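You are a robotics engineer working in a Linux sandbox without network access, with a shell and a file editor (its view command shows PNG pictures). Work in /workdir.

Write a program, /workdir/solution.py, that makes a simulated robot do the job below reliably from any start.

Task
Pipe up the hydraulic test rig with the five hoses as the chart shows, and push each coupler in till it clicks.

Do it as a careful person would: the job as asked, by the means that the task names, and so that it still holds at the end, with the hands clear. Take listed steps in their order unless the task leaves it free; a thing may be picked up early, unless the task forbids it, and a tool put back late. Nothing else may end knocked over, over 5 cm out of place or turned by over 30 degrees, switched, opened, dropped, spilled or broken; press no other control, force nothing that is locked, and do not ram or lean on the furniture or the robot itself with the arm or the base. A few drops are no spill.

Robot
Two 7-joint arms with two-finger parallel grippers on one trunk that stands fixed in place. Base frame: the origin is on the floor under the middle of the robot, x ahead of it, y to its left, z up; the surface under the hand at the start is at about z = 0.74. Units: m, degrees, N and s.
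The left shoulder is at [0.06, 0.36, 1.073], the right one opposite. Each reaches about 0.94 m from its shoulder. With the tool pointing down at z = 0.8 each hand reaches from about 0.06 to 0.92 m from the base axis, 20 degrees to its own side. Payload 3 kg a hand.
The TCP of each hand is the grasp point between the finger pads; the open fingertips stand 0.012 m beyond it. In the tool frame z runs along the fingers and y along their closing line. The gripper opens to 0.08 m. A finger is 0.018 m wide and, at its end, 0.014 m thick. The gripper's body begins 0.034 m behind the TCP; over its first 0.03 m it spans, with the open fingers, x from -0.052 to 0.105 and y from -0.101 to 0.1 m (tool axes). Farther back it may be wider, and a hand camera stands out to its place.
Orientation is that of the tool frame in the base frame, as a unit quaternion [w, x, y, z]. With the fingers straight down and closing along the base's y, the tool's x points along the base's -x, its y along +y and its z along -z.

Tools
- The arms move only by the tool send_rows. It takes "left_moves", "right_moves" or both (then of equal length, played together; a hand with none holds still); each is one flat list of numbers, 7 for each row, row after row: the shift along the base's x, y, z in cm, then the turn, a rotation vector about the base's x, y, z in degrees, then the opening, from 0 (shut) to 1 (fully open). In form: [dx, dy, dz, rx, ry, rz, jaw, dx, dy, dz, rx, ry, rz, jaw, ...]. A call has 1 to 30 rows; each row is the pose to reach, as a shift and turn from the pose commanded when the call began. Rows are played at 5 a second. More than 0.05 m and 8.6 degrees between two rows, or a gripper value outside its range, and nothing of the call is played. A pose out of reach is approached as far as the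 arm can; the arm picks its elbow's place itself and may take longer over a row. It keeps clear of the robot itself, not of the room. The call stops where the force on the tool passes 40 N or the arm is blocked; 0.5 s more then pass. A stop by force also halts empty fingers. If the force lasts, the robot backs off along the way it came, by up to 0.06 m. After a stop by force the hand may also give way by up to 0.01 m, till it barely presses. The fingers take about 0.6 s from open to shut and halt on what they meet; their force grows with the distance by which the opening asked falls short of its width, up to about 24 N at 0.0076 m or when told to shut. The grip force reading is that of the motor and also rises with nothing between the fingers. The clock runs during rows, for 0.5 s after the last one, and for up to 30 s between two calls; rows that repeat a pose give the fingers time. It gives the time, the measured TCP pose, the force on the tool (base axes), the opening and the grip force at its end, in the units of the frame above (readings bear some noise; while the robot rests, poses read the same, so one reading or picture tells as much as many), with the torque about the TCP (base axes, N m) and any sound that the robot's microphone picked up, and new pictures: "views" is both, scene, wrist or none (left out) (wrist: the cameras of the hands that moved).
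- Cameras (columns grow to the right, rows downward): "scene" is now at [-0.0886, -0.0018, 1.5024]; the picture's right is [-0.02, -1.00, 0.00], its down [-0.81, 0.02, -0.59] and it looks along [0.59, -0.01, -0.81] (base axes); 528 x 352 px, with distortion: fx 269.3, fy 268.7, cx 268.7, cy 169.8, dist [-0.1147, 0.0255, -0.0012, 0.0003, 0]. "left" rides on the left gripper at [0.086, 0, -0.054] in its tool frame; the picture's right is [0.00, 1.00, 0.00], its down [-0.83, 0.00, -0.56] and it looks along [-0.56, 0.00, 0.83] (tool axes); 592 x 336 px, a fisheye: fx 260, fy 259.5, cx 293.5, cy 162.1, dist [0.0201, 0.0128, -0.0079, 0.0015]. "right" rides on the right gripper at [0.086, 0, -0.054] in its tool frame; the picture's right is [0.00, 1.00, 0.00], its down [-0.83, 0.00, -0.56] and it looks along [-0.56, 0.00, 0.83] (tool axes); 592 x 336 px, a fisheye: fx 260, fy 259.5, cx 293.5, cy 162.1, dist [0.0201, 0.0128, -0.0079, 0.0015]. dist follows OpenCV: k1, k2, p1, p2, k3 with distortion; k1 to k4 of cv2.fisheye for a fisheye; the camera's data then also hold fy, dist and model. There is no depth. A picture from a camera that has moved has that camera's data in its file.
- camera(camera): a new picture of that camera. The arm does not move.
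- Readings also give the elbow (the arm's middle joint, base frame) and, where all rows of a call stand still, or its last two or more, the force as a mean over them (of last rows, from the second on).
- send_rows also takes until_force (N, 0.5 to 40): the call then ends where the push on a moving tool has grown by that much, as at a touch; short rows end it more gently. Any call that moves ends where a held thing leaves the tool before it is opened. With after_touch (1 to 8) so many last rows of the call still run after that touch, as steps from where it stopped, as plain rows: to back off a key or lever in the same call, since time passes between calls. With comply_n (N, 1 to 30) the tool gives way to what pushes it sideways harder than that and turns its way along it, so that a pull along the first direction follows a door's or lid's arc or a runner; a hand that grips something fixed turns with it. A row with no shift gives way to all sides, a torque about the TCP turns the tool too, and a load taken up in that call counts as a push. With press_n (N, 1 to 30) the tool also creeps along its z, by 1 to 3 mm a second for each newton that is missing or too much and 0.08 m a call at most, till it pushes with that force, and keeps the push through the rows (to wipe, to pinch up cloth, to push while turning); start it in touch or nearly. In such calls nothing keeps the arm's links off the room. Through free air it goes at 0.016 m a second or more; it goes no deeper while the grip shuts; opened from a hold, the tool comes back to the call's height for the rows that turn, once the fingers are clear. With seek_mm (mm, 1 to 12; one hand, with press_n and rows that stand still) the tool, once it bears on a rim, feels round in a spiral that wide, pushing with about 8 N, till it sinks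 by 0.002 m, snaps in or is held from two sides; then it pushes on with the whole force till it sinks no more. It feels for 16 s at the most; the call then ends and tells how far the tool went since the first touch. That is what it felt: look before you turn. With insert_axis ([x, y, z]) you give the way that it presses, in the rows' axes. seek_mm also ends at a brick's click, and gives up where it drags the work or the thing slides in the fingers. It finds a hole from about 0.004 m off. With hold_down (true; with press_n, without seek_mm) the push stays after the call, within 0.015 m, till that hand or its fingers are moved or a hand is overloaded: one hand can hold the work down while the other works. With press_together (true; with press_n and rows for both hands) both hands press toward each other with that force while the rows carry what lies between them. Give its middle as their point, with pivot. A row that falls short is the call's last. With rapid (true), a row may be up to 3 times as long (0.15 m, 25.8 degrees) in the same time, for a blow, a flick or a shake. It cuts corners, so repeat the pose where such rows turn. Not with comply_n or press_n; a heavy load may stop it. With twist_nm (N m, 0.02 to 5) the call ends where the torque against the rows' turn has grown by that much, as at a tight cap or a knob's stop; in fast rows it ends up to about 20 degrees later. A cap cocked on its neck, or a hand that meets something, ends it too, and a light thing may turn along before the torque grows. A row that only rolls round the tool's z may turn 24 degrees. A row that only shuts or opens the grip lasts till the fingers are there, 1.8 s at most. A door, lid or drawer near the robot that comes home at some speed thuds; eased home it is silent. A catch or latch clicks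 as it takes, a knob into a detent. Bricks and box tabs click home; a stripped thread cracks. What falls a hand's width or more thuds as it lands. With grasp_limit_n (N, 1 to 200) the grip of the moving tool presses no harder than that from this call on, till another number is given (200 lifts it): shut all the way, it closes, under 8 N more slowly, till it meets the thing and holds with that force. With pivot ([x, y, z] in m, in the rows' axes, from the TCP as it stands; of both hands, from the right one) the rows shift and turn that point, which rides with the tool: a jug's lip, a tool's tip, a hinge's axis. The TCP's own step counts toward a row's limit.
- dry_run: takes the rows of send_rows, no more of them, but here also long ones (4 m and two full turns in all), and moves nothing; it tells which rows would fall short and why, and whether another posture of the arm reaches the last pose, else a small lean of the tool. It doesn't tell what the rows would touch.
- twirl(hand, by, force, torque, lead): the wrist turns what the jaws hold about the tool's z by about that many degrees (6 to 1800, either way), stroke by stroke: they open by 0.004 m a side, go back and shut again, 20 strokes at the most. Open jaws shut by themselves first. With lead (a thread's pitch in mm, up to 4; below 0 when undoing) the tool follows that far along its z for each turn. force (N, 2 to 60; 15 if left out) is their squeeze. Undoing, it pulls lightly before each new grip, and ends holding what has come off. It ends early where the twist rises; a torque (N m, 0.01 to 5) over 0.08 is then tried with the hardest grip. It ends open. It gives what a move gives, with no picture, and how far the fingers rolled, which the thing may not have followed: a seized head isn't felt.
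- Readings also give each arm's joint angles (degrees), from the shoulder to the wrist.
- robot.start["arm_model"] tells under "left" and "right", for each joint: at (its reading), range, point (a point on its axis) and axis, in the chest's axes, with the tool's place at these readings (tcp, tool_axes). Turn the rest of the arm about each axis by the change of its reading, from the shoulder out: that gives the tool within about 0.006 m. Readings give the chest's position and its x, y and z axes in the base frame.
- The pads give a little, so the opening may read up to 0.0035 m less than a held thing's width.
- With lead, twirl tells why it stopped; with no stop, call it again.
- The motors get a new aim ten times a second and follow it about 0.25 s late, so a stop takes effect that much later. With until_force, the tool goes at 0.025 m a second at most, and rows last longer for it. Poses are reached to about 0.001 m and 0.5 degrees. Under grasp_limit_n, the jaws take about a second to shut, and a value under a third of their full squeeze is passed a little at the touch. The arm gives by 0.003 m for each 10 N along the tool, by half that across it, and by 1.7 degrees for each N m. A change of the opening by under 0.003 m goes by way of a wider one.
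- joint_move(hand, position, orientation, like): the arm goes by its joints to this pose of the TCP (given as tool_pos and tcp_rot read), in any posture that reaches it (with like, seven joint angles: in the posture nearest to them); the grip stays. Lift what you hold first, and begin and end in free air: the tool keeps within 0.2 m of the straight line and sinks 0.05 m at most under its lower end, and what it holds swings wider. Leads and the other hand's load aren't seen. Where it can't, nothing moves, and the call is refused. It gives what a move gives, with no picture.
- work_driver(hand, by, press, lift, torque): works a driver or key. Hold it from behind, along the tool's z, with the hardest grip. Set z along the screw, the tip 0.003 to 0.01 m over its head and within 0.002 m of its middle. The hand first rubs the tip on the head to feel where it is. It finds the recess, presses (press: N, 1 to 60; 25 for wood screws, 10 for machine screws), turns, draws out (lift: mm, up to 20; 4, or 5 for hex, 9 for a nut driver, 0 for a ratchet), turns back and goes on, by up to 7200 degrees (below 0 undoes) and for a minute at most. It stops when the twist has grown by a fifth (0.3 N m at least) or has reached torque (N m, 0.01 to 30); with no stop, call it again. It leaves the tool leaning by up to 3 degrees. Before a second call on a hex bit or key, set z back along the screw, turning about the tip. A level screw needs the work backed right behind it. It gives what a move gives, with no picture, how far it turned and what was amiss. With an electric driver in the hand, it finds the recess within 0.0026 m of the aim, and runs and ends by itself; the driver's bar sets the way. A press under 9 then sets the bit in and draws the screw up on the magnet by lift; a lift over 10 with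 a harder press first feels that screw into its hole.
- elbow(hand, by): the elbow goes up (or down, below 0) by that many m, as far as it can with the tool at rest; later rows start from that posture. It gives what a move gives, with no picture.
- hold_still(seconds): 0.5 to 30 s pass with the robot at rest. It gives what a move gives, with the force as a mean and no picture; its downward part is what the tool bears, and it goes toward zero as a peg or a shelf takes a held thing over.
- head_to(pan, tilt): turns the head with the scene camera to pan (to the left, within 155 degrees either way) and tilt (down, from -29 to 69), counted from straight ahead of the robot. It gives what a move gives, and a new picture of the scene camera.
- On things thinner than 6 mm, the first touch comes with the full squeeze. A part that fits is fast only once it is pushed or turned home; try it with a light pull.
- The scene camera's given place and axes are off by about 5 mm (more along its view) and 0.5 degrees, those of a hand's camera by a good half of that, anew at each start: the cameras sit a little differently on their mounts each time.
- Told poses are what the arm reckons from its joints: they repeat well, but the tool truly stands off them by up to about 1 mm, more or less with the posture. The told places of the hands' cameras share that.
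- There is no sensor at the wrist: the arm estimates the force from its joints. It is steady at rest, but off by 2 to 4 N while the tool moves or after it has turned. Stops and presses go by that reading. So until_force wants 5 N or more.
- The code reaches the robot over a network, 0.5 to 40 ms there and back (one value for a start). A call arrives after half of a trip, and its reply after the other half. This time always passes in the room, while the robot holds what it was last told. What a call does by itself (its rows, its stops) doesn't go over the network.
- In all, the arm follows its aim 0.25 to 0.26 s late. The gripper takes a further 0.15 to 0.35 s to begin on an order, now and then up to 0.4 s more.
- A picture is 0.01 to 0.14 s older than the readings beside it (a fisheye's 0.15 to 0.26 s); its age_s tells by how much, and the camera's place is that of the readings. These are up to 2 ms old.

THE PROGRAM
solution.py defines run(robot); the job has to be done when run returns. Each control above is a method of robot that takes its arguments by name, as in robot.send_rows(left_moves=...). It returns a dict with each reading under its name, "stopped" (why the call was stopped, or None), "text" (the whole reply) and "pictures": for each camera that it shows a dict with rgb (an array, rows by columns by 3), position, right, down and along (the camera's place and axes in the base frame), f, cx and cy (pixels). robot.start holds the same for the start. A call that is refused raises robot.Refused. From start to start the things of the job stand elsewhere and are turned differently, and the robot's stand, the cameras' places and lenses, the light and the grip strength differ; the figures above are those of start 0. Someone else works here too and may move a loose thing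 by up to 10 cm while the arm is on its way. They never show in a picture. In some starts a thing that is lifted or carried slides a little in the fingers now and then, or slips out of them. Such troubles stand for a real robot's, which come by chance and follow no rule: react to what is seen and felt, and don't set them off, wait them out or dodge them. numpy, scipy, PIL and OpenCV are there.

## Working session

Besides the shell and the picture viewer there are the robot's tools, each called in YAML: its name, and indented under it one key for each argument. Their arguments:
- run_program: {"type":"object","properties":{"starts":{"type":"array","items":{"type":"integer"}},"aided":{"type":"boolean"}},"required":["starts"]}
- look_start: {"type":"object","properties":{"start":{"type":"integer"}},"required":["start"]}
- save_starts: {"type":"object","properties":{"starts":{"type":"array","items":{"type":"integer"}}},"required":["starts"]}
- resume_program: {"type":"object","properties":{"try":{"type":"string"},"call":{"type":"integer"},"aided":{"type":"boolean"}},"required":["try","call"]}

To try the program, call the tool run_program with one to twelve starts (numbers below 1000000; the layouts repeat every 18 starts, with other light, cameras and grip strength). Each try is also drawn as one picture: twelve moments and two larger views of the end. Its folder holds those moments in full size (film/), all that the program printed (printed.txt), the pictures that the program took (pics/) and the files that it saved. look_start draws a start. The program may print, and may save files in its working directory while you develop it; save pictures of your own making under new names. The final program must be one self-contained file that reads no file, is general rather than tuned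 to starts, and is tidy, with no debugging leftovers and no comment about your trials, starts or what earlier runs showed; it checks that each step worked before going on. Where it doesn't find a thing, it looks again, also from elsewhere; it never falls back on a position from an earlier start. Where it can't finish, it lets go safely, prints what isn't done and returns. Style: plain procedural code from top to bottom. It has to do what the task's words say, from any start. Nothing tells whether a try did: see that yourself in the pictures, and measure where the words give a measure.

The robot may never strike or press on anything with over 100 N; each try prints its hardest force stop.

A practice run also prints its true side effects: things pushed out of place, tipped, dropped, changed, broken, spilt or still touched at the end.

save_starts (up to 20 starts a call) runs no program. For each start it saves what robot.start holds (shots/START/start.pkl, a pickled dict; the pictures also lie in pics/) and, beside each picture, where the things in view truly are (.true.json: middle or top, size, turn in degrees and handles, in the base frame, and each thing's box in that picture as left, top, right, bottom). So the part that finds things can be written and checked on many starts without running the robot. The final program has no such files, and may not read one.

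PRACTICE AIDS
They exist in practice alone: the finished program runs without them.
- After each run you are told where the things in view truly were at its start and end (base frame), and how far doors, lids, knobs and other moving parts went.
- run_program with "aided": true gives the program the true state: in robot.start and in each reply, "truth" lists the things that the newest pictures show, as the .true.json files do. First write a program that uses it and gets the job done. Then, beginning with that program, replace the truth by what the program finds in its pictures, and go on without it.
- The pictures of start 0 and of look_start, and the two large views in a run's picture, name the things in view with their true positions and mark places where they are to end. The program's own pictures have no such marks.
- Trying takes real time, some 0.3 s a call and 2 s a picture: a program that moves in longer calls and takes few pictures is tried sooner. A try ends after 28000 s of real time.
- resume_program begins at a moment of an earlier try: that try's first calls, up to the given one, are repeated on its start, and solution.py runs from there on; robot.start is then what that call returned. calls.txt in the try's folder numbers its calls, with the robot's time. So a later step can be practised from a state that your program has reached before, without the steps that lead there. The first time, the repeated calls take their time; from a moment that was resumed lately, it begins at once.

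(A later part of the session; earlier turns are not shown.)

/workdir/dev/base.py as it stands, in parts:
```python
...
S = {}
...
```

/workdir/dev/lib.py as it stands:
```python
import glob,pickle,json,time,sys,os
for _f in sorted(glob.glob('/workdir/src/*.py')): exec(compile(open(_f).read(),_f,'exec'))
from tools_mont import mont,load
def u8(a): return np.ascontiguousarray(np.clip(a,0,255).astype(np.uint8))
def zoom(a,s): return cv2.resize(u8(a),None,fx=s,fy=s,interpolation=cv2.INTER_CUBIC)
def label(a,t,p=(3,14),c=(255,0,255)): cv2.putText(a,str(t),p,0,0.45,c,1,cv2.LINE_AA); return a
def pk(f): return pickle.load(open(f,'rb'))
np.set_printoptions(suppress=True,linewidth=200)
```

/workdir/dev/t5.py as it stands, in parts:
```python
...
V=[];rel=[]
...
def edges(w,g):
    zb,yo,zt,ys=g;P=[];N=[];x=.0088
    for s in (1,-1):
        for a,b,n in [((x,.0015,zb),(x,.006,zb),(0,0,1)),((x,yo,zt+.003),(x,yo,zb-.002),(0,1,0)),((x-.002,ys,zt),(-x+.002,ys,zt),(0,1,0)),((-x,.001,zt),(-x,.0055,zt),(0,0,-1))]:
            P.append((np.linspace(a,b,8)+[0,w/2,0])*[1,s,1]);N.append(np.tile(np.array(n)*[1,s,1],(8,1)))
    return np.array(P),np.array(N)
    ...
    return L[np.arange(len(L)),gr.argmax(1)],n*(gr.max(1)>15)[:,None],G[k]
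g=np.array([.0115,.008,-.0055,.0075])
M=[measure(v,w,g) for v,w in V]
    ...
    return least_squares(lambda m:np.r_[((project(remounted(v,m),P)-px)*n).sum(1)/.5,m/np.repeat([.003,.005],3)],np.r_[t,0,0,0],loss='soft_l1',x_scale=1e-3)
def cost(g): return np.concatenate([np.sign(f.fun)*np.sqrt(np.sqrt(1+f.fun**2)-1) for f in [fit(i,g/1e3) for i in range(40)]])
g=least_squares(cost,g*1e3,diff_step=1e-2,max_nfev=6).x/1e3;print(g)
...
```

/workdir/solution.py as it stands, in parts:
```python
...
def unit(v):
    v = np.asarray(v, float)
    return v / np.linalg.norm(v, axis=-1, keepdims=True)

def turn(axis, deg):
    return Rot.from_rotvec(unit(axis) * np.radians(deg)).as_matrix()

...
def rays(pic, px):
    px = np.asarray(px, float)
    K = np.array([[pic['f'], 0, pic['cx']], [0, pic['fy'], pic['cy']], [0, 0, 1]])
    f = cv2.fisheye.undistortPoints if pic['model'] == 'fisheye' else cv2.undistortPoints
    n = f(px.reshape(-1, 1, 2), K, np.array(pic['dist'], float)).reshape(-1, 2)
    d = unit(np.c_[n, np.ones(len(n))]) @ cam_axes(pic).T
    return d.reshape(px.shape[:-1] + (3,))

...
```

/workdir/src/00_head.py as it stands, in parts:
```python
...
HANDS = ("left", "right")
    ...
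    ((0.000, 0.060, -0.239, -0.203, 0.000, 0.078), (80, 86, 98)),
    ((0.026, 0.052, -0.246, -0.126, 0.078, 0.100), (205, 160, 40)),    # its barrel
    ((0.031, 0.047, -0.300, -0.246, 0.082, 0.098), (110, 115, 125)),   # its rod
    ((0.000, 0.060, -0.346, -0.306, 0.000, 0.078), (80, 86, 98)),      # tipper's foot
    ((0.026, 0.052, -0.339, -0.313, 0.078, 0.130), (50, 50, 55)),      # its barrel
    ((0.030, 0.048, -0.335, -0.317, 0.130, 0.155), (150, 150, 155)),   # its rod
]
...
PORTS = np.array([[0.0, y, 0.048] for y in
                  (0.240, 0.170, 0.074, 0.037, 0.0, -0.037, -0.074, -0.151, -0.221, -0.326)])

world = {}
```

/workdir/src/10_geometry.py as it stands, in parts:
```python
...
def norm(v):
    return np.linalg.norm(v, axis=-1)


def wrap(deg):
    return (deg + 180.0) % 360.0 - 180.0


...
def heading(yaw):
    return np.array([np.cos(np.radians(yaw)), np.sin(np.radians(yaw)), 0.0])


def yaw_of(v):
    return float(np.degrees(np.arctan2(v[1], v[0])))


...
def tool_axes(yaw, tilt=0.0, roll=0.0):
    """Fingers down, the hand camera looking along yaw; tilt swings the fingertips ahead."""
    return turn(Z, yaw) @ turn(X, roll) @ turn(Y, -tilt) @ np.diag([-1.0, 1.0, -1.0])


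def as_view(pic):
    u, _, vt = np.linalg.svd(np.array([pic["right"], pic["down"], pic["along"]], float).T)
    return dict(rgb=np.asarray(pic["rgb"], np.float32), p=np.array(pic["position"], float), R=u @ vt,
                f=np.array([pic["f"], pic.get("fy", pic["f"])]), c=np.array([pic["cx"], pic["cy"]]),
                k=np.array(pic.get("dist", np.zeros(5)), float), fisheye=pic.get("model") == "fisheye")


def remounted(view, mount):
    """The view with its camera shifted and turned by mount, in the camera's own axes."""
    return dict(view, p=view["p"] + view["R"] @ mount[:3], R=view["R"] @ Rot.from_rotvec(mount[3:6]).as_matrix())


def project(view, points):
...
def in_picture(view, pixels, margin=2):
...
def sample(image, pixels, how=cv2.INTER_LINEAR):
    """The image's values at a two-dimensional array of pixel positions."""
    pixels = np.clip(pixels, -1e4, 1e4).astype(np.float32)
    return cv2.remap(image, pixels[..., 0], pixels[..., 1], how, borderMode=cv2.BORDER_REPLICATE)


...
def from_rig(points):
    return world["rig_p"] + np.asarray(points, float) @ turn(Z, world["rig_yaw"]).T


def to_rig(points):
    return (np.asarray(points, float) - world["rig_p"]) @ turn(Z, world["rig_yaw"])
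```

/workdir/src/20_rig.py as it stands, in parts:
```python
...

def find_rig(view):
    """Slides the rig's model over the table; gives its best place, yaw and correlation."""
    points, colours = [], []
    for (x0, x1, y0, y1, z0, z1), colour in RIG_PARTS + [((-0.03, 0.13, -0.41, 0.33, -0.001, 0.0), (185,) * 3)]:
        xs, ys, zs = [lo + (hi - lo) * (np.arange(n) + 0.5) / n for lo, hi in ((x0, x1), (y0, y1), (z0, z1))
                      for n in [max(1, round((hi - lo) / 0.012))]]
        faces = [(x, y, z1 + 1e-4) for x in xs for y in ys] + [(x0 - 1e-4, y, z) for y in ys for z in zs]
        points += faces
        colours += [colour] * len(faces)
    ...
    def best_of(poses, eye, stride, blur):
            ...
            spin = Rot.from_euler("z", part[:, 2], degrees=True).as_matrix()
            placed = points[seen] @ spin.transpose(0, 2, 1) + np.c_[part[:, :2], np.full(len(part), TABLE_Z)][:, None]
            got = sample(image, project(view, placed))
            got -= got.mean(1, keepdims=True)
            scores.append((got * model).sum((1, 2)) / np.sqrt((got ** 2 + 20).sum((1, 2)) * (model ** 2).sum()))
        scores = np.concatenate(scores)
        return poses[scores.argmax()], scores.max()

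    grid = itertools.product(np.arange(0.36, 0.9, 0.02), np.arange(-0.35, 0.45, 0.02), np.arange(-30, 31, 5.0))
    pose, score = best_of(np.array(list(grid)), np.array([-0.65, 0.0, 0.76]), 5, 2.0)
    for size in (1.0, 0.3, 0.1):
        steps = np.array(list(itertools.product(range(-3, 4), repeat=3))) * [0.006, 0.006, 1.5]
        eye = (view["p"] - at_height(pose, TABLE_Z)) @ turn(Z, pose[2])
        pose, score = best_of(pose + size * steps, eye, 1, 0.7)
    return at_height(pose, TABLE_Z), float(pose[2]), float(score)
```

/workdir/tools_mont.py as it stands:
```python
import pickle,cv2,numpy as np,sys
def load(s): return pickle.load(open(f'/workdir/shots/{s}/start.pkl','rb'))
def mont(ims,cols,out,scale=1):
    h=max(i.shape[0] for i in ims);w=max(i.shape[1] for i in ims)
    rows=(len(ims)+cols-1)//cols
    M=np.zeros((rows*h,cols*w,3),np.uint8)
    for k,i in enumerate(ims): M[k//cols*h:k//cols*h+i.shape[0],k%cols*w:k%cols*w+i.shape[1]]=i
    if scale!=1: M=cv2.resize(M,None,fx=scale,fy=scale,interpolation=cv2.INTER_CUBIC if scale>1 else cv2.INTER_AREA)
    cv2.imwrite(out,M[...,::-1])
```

```bash
cd /workdir; python3 - <<'E'
s=open('dev/t5.py').read()
s=s.replace("g=np.array([.0115,.008,-.0055,.0075])","g=np.array([.012,.0094,-.003,.0087])")
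s=s[:s.index("def cost")]+'''
def rr(i,m,g):
    v,w=V[i];px,n,t=M[i];P=edges(w,g)[0].reshape(-1,3)
    return np.r_[((project(remounted(v,m),P)-px)*n).sum(1)/.5,m/np.array([.002,.002,.004,.004,.004,.004])]
ms=[np.r_[m[2],0,0,0] for m in M]
for it in range(12):
    H=np.zeros((4,4));b=np.zeros(4);S=[]
    for i in range(len(V)):
        x=np.r_[ms[i],g];r=rr(i,x[:6],x[6:]);J=np.array([(rr(i,(x+e)[:6],(x+e)[6:])-r)/1e-6 for e in np.eye(10)*1e-6]).T
        w=1/np.sqrt(1+r**2)*.5;w[-6:]=1;J*=w[:,None];r=r*w;Pm=np.linalg.pinv(J[:,:6]);Q=np.eye(len(r))-J[:,:6]@Pm
        if i!=42: H+=J[:,6:].T@Q@J[:,6:];b+=J[:,6:].T@Q@r
        S.append((Pm,J[:,6:],r))
    dg=-np.linalg.solve(H,b);g=g+dg
    ms=[m-Pm@(r+Jg@dg) for m,(Pm,Jg,r) in zip(ms,S)]
print(g,np.sqrt(np.diag(np.linalg.inv(H))))
for i in (0,40,41,8,42,43,1,9): print(i,(ms[i]*1e3).round(2))
A=np.array(ms[:40])*1e3;print(A.mean(0),A.std(0),abs(A).max(0),np.round([np.median(abs(rr(i,ms[i],g))) for i in range(44)],2))
print(np.median([rr(i,ms[i],g)[:64].reshape(8,8) for i in range(40)],0).round(1))
'''
open('dev/t5.py','w').write(s)
E
python3 dev/t5.py
```

```text
[ 0.08635532  0.00015202 -0.05370751 -0.56157335  0.00026714  0.82742552] [0.00032518 0.00028244 0.00032103 0.0011746  0.00124771 0.00079855]
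[ 0.01038938  0.00956419 -0.00454707  0.00865668] [0.00044656 0.00022595 0.00044963 0.00018385]
0 [-0.75  1.7  -3.22 -1.14  0.28  0.7 ]
40 [-0.65  1.62 -3.85 -0.62 -0.61 -0.09]
41 [-0.67  1.64 -3.73 -0.44 -0.02  0.75]
8 [ 0.26 -1.37 -7.18  0.13  0.58  0.89]
42 [ 1.61 -1.31 -6.91  0.17  0.64 -0.73]
43 [ 0.25 -1.34 -6.95 -0.21  0.8   1.08]
1 [ 2.79  1.74  0.54 -0.34  1.47  0.52]
9 [-0.71 -0.44  4.84  0.58 -0.32  0.03]
[ 0.23379308  0.07506589  0.6981524  -0.01254845  0.27308438  0.35497446] [1.57171879 1.31662255 3.92589442 0.66153153 1.14585903 2.12137076] [3.59656238 3.6929589  7.55162989 2.08055268 3.19422538 5.68047887] [0.28 0.24 0.41 0.3  0.18 0.25 0.29 0.21 0.14 0.36 0.17 0.21 0.25 0.27 0.19 0.35 0.21 0.17 0.33 0.22 0.23 0.28 0.31 0.26 0.24 0.23 0.22 0.22 0.14 0.37 0.19 0.31 0.31 0.21 0.25 0.23 0.27 0.24 0.18
 0.15 0.19 0.27 0.33 0.25]
[[ 0.1  0.  -0.  -0.  -0.1 -0.1 -0.3 -0.2]
 [-0.2 -0.1  0.   0.   0.1  0.1  0.2  0.2]
 [-0.2 -0.2 -0.2 -0.1  0.   0.   0.   0.1]
 [ 0.4  0.3  0.2  0.1  0.1 -0.1 -0.1 -0.2]
 [ 0.3  0.1  0.1  0.  -0.  -0.  -0.1 -0.2]
 [-0.1 -0.1 -0.   0.  -0.1  0.   0.1  0.1]
 [ 0.   0.   0.   0.1  0.1 -0.1  0.   0.1]
 [ 0.2  0.1  0.1 -0.  -0.  -0.2 -0.1 -0.2]]
```

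```bash
cd /workdir; python3 - <<'E'
s=open('src/00_head.py').read()
s=s.replace("((0.026, 0.052, -0.246, -0.126, 0.078, 0.100)","((0.015, 0.040, -0.246, -0.126, 0.078, 0.102)").replace("((0.031, 0.047, -0.300, -0.246, 0.082, 0.098)","((0.018, 0.038, -0.300, -0.246, 0.082, 0.099)").replace("((0.026, 0.052, -0.339, -0.313, 0.078, 0.130)","((0.012, 0.040, -0.340, -0.312, 0.078, 0.130)").replace("((0.030, 0.048, -0.335, -0.317, 0.130, 0.155)","((0.016, 0.036, -0.336, -0.316, 0.130, 0.158)")
s=s.replace("world = {}\n",'''# The bench that the rig is bolted to, and the room kept free for the chart, in the rig's frame.
BENCH_FRONT, BENCH_LEFT, BENCH_RIGHT = -0.265, 0.550, -0.630
CHART_BOX = np.array([[0.12, 0.45, -0.45, 0.55, 0.0, 0.27]])

# The hand in the tool frame: body, front box, camera, its bracket and the wrist.
HAND_BOXES = np.array([(-0.019, 0.019, -0.102, 0.102, -0.105, -0.035), (-0.052, -0.019, -0.017, 0.017, -0.082, -0.043),
                       (0.077, 0.106, -0.013, 0.013, -0.080, -0.049), (0.019, 0.090, -0.005, 0.005, -0.100, -0.068),
                       (-0.045, 0.045, -0.085, 0.085, -0.160, -0.105)])
FINGERTIP = 0.012
CAMERA_P = np.array([0.0863, 0.0, -0.0537])
CAMERA_R = np.array([[0.0, -0.82741, -0.5616], [1.0, 0.0, 0.0], [0.0, -0.5616, 0.82741]])
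TILT = 10.0

world = {}


class Failed(Exception):
    """A step did not work."""
''')
open('src/00_head.py','w').write(s)
s=open('src/20_rig.py').read()
s=s.replace("def find_rig(view):","def find_rig(view, near=None):")
s=s.replace('''    grid = itertools.product(np.arange(0.36, 0.9, 0.02), np.arange(-0.35, 0.45, 0.02), np.arange(-30, 31, 5.0))
    pose, score = best_of(np.array(list(grid)), np.array([-0.65, 0.0, 0.76]), 5, 2.0)
''','''    pose = near
    if near is None:
        grid = itertools.product(np.arange(0.36, 0.9, 0.02), np.arange(-0.35, 0.45, 0.02), np.arange(-30, 31, 5.0))
        pose, _ = best_of(np.array(list(grid)), np.array([-0.65, 0.0, 0.76]), 5, 2.0)
''')
s+='''

def soft_disc(radius, edge, blur):
    return 0.5 - 0.5 * np.tanh((radius - edge) / blur)


def find_ring(view, guess, reach):
    """Where the middle of the brass ring near guess meets the port face, or None."""
    ahead, side = heading(world["rig_yaw"]), heading(world["rig_yaw"] + 90)
    sight = guess - view["p"]
    if unit(sight) @ ahead < 0.55 or not in_picture(view, project(view, guess), 20):
        return None
    blur = 0.9 * norm(sight) / view["f"][0]
    steps = 0.0004 * np.arange(-int(reach / 0.0004) - 17, int(reach / 0.0004) + 18)
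    patch = sample(view["rgb"], project(view, guess + steps[None, :, None] * side + steps[:, None, None] * Z))
    warmth = (patch[..., 0] - patch[..., 2]) / (patch[..., 0] + patch[..., 2] + 20)
    radius = 0.0004 * np.hypot(*np.mgrid[-17:18, -17:18])
    match = cv2.matchTemplate(warmth, np.float32(1 - soft_disc(radius, 0.0042, blur)), cv2.TM_CCOEFF_NORMED,
                              mask=np.float32(radius < 0.0068))
    match = np.nan_to_num(match, posinf=0)
    row, col = np.unravel_index(match.argmax(), match.shape)
    if match.max() < 0.75:
        return None
    middle = guess + steps[col + 17] * side + steps[row + 17] * Z

    half = int(0.014 / blur) + 1
    pixels = np.mgrid[-half:half + 1, -half:half + 1].reshape(2, -1).T + project(view, middle).astype(int)
    pixels = pixels[in_picture(view, pixels, 0)]
    lines = rays(view, pixels)
    offsets = view["p"] - middle + lines * ((middle - view["p"]) @ ahead / (lines @ ahead))[:, None]
    keep = norm(offsets) < 0.010
    flat, colours = 1000 * offsets[keep] @ np.c_[side, Z], view["rgb"][pixels[keep, 1], pixels[keep, 0]]

    def misfit(q):
        r = norm(flat - q[:2])
        discs = np.stack([np.ones_like(r)] + [soft_disc(r, edge * q[2], 1000 * blur * q[3])
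                                              for edge in (3.2, 4.3, 7.4)], 1)
        return (colours - discs @ np.linalg.lstsq(discs, colours, rcond=None)[0]).ravel()

    fit = least_squares(misfit, [0.01, 0.01, 1, 1], loss="soft_l1", f_scale=6,
                        bounds=([-2, -2, 0.85, 0.4], [2, 2, 1.15, 2.5]), max_nfev=15)
    if norm(fit.x[:2]) > 1.2 or np.median(np.abs(fit.fun)) > 9:
        return None
    return middle + (fit.x[0] * side + fit.x[1] * Z) / 1000


def fit_ports(views):
    """Sets the rig's place from the rings in these views; gives how many of them agree."""
    seen = []
    for view in views:
        for port in PORTS:
            ring = find_ring(view, from_rig(port), 0.010)
            if ring is not None:
                seen.append((view, port, project(view, ring)))
    if len(seen) < 4:
        return 0
    before = np.r_[world["rig_p"], world["rig_yaw"]]

    def misfit(q):
        return np.concatenate([project(view, q[:3] + turn(Z, q[3]) @ port) - pixel for view, port, pixel in seen])

    fit = least_squares(misfit, before, loss="cauchy", x_scale=[0.001, 0.001, 0.001, 0.2])
    agree = int((norm(fit.fun.reshape(-1, 2)) < 2.5).sum())
    if agree >= 4:
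        world.update(rig_p=fit.x[:3], rig_yaw=float(fit.x[3]))
    dbg('ports', fit.x.round(4), [(round(s[1][1], 3), *e.round(1).tolist()) for s, e in zip(seen, fit.fun.reshape(-1, 2))])
    return agree


def find_mount(view, width):
    """How a hand camera really sits, from the outlines of the two finger pads; None if unclear."""
    view = dict(view, p=CAMERA_P, R=CAMERA_R)
    outline = [((0.0088, 0.0015, 0.0104), (0.0088, 0.0070, 0.0104), Z),
               ((0.0088, 0.0096, -0.0015), (0.0088, 0.0096, 0.0084), Y),
               ((0.0068, 0.0087, -0.0045), (-0.0068, 0.0087, -0.0045), Y),
               ((-0.0088, 0.0010, -0.0045), (-0.0088, 0.0060, -0.0045), -Z)]
    points = np.array([(np.linspace(a, b, 8) + Y * width / 2) * [1, s, 1] for s in (1, -1) for a, b, _ in outline])
    outward = np.array([[out * [1, s, 1]] for s in (1, -1) for _, _, out in outline])
    pixels = project(view, points)
    normals = unit(np.gradient(pixels, axis=1))[..., ::-1] * [-1, 1]
    normals *= np.sign(((project(view, points + 0.001 * outward) - pixels) * normals).sum(-1, keepdims=True))
    points, normals = points.reshape(-1, 3), normals.reshape(-1, 2)
    grey = cv2.GaussianBlur(view["rgb"].mean(-1), (0, 0), 0.8)
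    across = np.arange(-0.009, 0.0091, 0.0006)
    shifts = np.array(list(itertools.product(across, across, np.arange(-0.015, 0.0151, 0.0015))))
    pixels = project(view, points - (shifts @ CAMERA_R.T)[:, None])
    best = np.clip(sample(grey, pixels + 2.5 * normals) - sample(grey, pixels - 2.5 * normals), -20, 60).mean(1).argmax()
    lines = pixels[best][:, None] + np.arange(-3, 3.01, 0.1)[:, None] * normals[:, None]
    rise = sample(grey, lines + normals[:, None], cv2.INTER_CUBIC) - sample(grey, lines - normals[:, None], cv2.INTER_CUBIC)
    edges, clear = lines[np.arange(len(lines)), rise.argmax(1)], rise.max(1) > 12

    def misfit(mount):
        off = ((project(remounted(view, mount), points) - edges) * normals).sum(1)[clear]
        return np.r_[off / 0.5, mount / [0.002, 0.002, 0.004, 0.004, 0.004, 0.004]]

    fit = least_squares(misfit, np.r_[shifts[best], 0, 0, 0], loss="soft_l1", x_scale=0.001)
    dbg('mount', (fit.x * 1e3).round(2), (np.abs(fit.fun[:-6]) < 1.2).sum())
    return fit.x if (np.abs(fit.fun[:-6]) < 1.2).sum() >= 44 else None
'''
open('src/20_rig.py','w').write(s)
E
cat > src/40_arms.py <<'E'


# ---------------------------------------------------------------- the arms' kinematics

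def joint_frames(hand, q):
    """For a batch of joint angles: the TCP, the tool's axes and each joint's point and axis."""
    model = world["arm_model"][hand]
    spin, shift = np.tile(np.eye(3), (len(q), 1, 1)), np.tile(world["chest"], (len(q), 1))
    points, axes = [], []
    for k, (point, axis) in enumerate(zip(np.array(model["point"]), unit(model["axis"]))):
        points.append(spin @ point + shift)
        axes.append(spin @ axis)
        angle = np.radians(q[:, k] - model["at"][k])[:, None, None]
        cross = np.array([[0, -axis[2], axis[1]], [axis[2], 0, -axis[0]], [-axis[1], axis[0], 0]])
        spin = spin @ (np.eye(3) + np.sin(angle) * cross + (1 - np.cos(angle)) * (cross @ cross))
        shift = points[-1] - spin @ point
    return (spin @ np.array(model["tcp"]) + shift, spin @ np.array(model["tool_axes"]).T,
            np.stack(points, 1), np.stack(axes, 1))


def joints_toward(hand, q, p, R, rounds):
    """Least joint motion toward a pose, as the robot moves; gives the joints and what is left over."""
    for _ in range(rounds):
        tcp, tool, points, axes = joint_frames(hand, q)
        jacobian = np.concatenate([np.cross(axes, tcp[:, None] - points), axes], 2)
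        error = np.c_[p - tcp, 0.5 * np.cross(tool, R, axis=-2).sum(-1)]
        square = jacobian.transpose(0, 2, 1) @ jacobian + 1e-4 * np.eye(6)
        step = np.degrees(jacobian @ np.linalg.solve(square, error[..., None]))[..., 0]
        q = q + step * np.minimum(1, 25 / (np.abs(step).max(1, keepdims=True) + 1e-9))
    return q, norm(error * [1, 1, 1, 0.2, 0.2, 0.2])


def arm_balls(hand, q):
    """Balls that cover the arm from the elbow to the fingers: their middles and radii."""
    tcp, tool, points, axes = joint_frames(hand, q)
    inward = -1 if hand == "left" else 1
    elbow, wrist, back = points[:, 3], points[:, 5], -tool[:, :, 2]
    up_arm = -axes[:, 4] * inward
    balls = [(elbow + 0.06 * axes[:, 3], 0.068), (elbow - 0.06 * axes[:, 3], 0.068), (wrist + 0.28 * up_arm, 0.065),
             (wrist + 0.14 * up_arm + 0.04 * inward * axes[:, 5], 0.08), (wrist, 0.062),
             (wrist + 0.08 * inward * axes[:, 5], 0.058), (tcp + 0.24 * back, 0.06), (tcp + 0.14 * back, 0.075),
             (tcp + 0.07 * back + 0.07 * tool[:, :, 1], 0.045), (tcp + 0.07 * back - 0.07 * tool[:, :, 1], 0.045),
             (tcp + 0.06 * back + 0.09 * tool[:, :, 0], 0.025), (tcp + 0.06 * back, 0.056), (tcp + 0.01 * back, 0.03)]
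    return np.stack([middle for middle, _ in balls], 1), np.array([radius for _, radius in balls])


def posture_room(hand, q):
    """How far postures stay from the joints' ends and the wall, in degrees; 2 mm count as one."""
    ends = np.array(world["arm_model"][hand]["range"])
    room = np.minimum(q - ends[:, 0], ends[:, 1] - q).min(1)
    middles, radii = arm_balls(hand, q)
    wall = (to_rig(middles)[..., 1] - radii).min(1) - BENCH_RIGHT
    return np.minimum.reduce([room, q[:, 3] - 35, 4 + wall / 0.002])


def postures_for(hand, p, R):
    """Joint angles that reach a pose, with the elbow in various places."""
    inward = -1 if hand == "left" else 1
    swing = inward * yaw_of(p - world["chest"] - world["arm_model"][hand]["point"][0])
    spin = wrap(swing - inward * yaw_of(-R[:, 0]) + 45) - 45
    seeds = [[swing + lean, 15, -lean, 125, wrist, 30, spin + lap - wrist] for lap in (-360, 0, 360)
             for lean, wrist in ((0, 0), (-20, -15), (20, 15), (-45, -35), (45, 35), (-60, -70), (60, 70))
             if -240 < spin + lap - wrist < 150]
    q, left_over = joints_toward(hand, np.array(seeds, float), p, R, 12)
    return q[(left_over < 0.002) & (posture_room(hand, q) > 4)]


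def poses_along(path, step, step_deg):
    """The poses after the first of a path, in steps no longer than given."""
    poses = []
    for (p0, R0), (p1, R1) in zip(path, path[1:]):
        spin = Rot.from_matrix(R1 @ R0.T).as_rotvec()
        count = max(1, int(np.ceil(max(norm(p1 - p0) / step, np.degrees(norm(spin)) / step_deg))))
        parts = np.arange(1, count + 1)[:, None] / count
        poses += zip(p0 + parts * (p1 - p0), Rot.from_rotvec(parts * spin).as_matrix() @ R0)
    return poses


def best_posture(hand, path, q=None):
    """The posture at a path's start that follows it most easily, and its cost; None if none does."""
    first = q = postures_for(hand, *path[0]) if q is None else np.array([q])
    if len(q) == 0:
        return None, np.inf
    room, travel = np.full(len(q), 90.0), np.zeros(len(q))
    for p, R in poses_along(path, 0.05, 15):
        moved, left_over = joints_toward(hand, q, p, R, 2)
        room = np.minimum(room, np.where(left_over < 0.02, posture_room(hand, moved), -1))
        travel += np.abs(moved - q).max(1)
        q = moved
        if room.max() < 5:
            return None, np.inf
    cost = (np.maximum(22 - room, 0) / 10) ** 2 + travel / 600 + (np.abs(first[:, 2]) + np.abs(first[:, 4])) / 150
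    cost[room < 5] = np.inf
    return first[cost.argmin()], float(cost.min())


# ---------------------------------------------------------------- moving and looking

def take_readings(reply):
    for hand in HANDS:
        if hand + "_tool_pos" in reply:
            w, x, y, z = reply[hand + "_tcp_rot"]
            world[hand].update(p=np.array(reply[hand + "_tool_pos"], float), R=Rot.from_quat([x, y, z, w]).as_matrix(),
                               q=np.array(reply[hand + "_joint angles"], float), width=reply[hand + "_grip_width"],
                               force=np.array(reply[hand + "_force"], float))
    return reply


def move(hand, path=(), opening=None, speed=0.2, hold=0, **options):
    """Plays a path of (position, axes) poses; gives the last reply."""
    arm = world[hand]
    if opening is not None:
        arm["opening"] = opening
    poses = poses_along([arm["aim"]] + list(path), speed / 5, 8.0)
    poses += [poses[-1] if poses else arm["aim"]] * hold
    while True:
        batch, poses = poses[:22], poses[22:]
        p0, R0 = arm["aim"]
        rows = [np.r_[100 * (p - p0), Rot.from_matrix(R @ R0.T).as_rotvec(degrees=True), arm["opening"] / 0.08]
                for p, R in batch]
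        reply = take_readings(world["robot"].send_rows(**{hand + "_moves": np.ravel(rows).tolist()}, **options))
        fell_short = "out of reach" in reply["text"] and norm(arm["p"] - batch[-1][0]) > 0.004
        arm["aim"] = (arm["p"], arm["R"]) if reply["stopped"] or fell_short else batch[-1]
        if fell_short:
            reply = dict(reply, stopped=reply["stopped"] or "out of reach")
        if reply["stopped"] or not poses:
            return reply


def glide(hand, path, **options):
    """A move that is meant to meet nothing."""
    reply = move(hand, path, **options)
    if reply["stopped"]:
        raise Failed(f"the {hand} hand was stopped: {reply['stopped']}")


def swing(hand, p, R, q=None):
    """Goes by the joints through free air to a pose, in the posture q."""
    arm = world[hand]
    if q is None:
        q, _ = best_posture(hand, [(p, R), (p, R)])
    if q is None:
        raise Failed(f"the {hand} arm does not reach {p.round(2)}")
    if np.abs(q - arm["q"]).max() < 0.7:
        return
    x, y, z, w = Rot.from_matrix(R).as_quat()
    try:
        reply = take_readings(world["robot"].joint_move(hand=hand, position=p.tolist(), like=q.tolist(),
                                                        orientation=[float(v) for v in (w, x, y, z)]))
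    except world["robot"].Refused as refusal:
        raise Failed(f"the {hand} arm has no way there: {refusal}") from None
    arm["aim"] = (arm["p"], arm["R"])
    if reply["stopped"] or norm(arm["p"] - p) > 0.01:
        raise Failed(f"the {hand} arm was stopped: {reply['stopped']}")


def rig_pose(x, y, z, yaw=0.0, tilt=0.0, roll=0.0):
    return from_rig([x, y, z]), tool_axes(world["rig_yaw"] + yaw, tilt, roll)


def look(hand, tag=''):
    """A picture of a hand's camera, with its true place and the tool's pose that goes with it."""
    view = as_view(world["robot"].camera(camera=hand)["pictures"][hand])
    tool = view["R"] @ CAMERA_R.T
    view.update(tool_R=tool, tool_p=view["p"] - tool @ CAMERA_P, width=world[hand]["width"])
    dbg_save(tag, remounted(view, world[hand]["mount"]), hand)
    return remounted(view, world[hand]["mount"])
E
cat > dev/dbg.py <<'E'


# ---- development only
import pickle as _pk, time as _time
_n = [0]
def dbg(*a):
    print('[%.0f c%d]' % (world.get('_t', 0), world.get('_calls', 0)), *a)
def dbg_save(tag, view, hand, **more):
    _n[0] += 1
    w = {k: v for k, v in world.items() if k not in ('robot', 'views', 'map')}
    _pk.dump(dict(view=dict(view, rgb=view['rgb'].astype(np.uint8)), hand=hand, world=w, **more), open('%03d_%s.pkl' % (_n[0], tag), 'wb'))
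    dbg('pic', _n[0], tag, hand)
class Rec:
    def __init__(s, r): s.r = r; s.start = r.start; s.Refused = r.Refused
    def __getattr__(s, name):
        def call(**k):
            r = getattr(s.r, name)(**k)
            world['_t'] = r.get('time_s', world.get('_t', 0)); world['_calls'] = world.get('_calls', 0) + 1
            if 'truth' in r: world['_truth'] = r['truth']
            if name in ('send_rows', 'joint_move', 'hold_still'):
                h = k.get('hand') or ('left' if 'left_moves' in k else 'right')
                extra = [l for l in r['text'].split('\n') if not l.startswith(('left_', 'right_', 'chest', 'head p', 'time_s', 'left joints', 'right joints', 'stop'))]
                dbg('   .', name[:5], h[0], r[h + '_tool_pos'], 'F', r[h + '_force'], 'w', r[h + '_grip_width'], r[h + '_gripper_force'], 'q', np.round(r[h + '_joint angles']).astype(int).tolist(), (r['stopped'] or '')[:130], *extra)
            return r
        return call
np.set_printoptions(suppress=True, linewidth=200)
_run = run
def run(robot):
    _run(Rec(robot))
E
cat > build.sh <<'E'
#!/bin/bash
cd /workdir; cat src/*.py $1 dev/dbg.py > solution.py; python3 -m py_compile solution.py; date
E
chmod +x build.sh; cat >> dev/lib.py <<'E'
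def dbg(*a):
    if os.environ.get('V'): print(*a)
def dbg_save(*a,**k): pass
def shot(f):
    d=pk(f); world.update(d['world']); d['view']['rgb']=d['view']['rgb'].astype(np.float32); return d['view']
def files(run,pat='*'): return sorted(glob.glob('/workdir/runs/%03d_*/%s.pkl'%(int(run),pat)))
E
cat > dev/e6.py <<'E'


def lookout(hand):
    return rig_pose(-0.08, 0.26 if hand == "left" else -0.26, 0.26, tilt=-22)

def run(robot):
    world.update(robot=robot, arm_model=robot.start["arm_model"], chest=np.array(robot.start["chest position"]), left={}, right={})
    take_readings(robot.start)
    p, yaw, score = find_rig(as_view(robot.start["pictures"]["scene"]))
    world.update(rig_p=p, rig_yaw=yaw); dbg(p, yaw, score)
    for hand in HANDS:
        arm = world[hand]
        arm.update(aim=(arm["p"], arm["R"]), opening=0.08, mount=find_mount(as_view(robot.start["pictures"][hand]), arm["width"]))
    for hand in HANDS:
        swing(hand, *lookout(hand))
    for hand, sides in (("left", (0.2, 0.03)), ("right", (-0.26, -0.08))):
        move(hand, opening=0.026, hold=2)
        v = look(hand, 'over')
        p, yaw, score = find_rig(v, np.r_[world['rig_p'][:2], world['rig_yaw']]); dbg(p, yaw, score)
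        world.update(rig_p=p, rig_yaw=yaw)
        views = []
        for s in sides:
            glide(hand, [rig_pose(-0.045, s, 0.125, tilt=TILT)], hold=2)
            views.append(look(hand, 'ports'))
        fit_ports(views)
        if hand == 'right':
            glide(hand, [rig_pose(0.02, -0.06, 0.32, tilt=15)], hold=1, opening=0.08)
            look(hand, 'chart')
        swing(hand, *lookout(hand))
E
./build.sh dev/e6.py
```

```text
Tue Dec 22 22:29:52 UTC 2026
```

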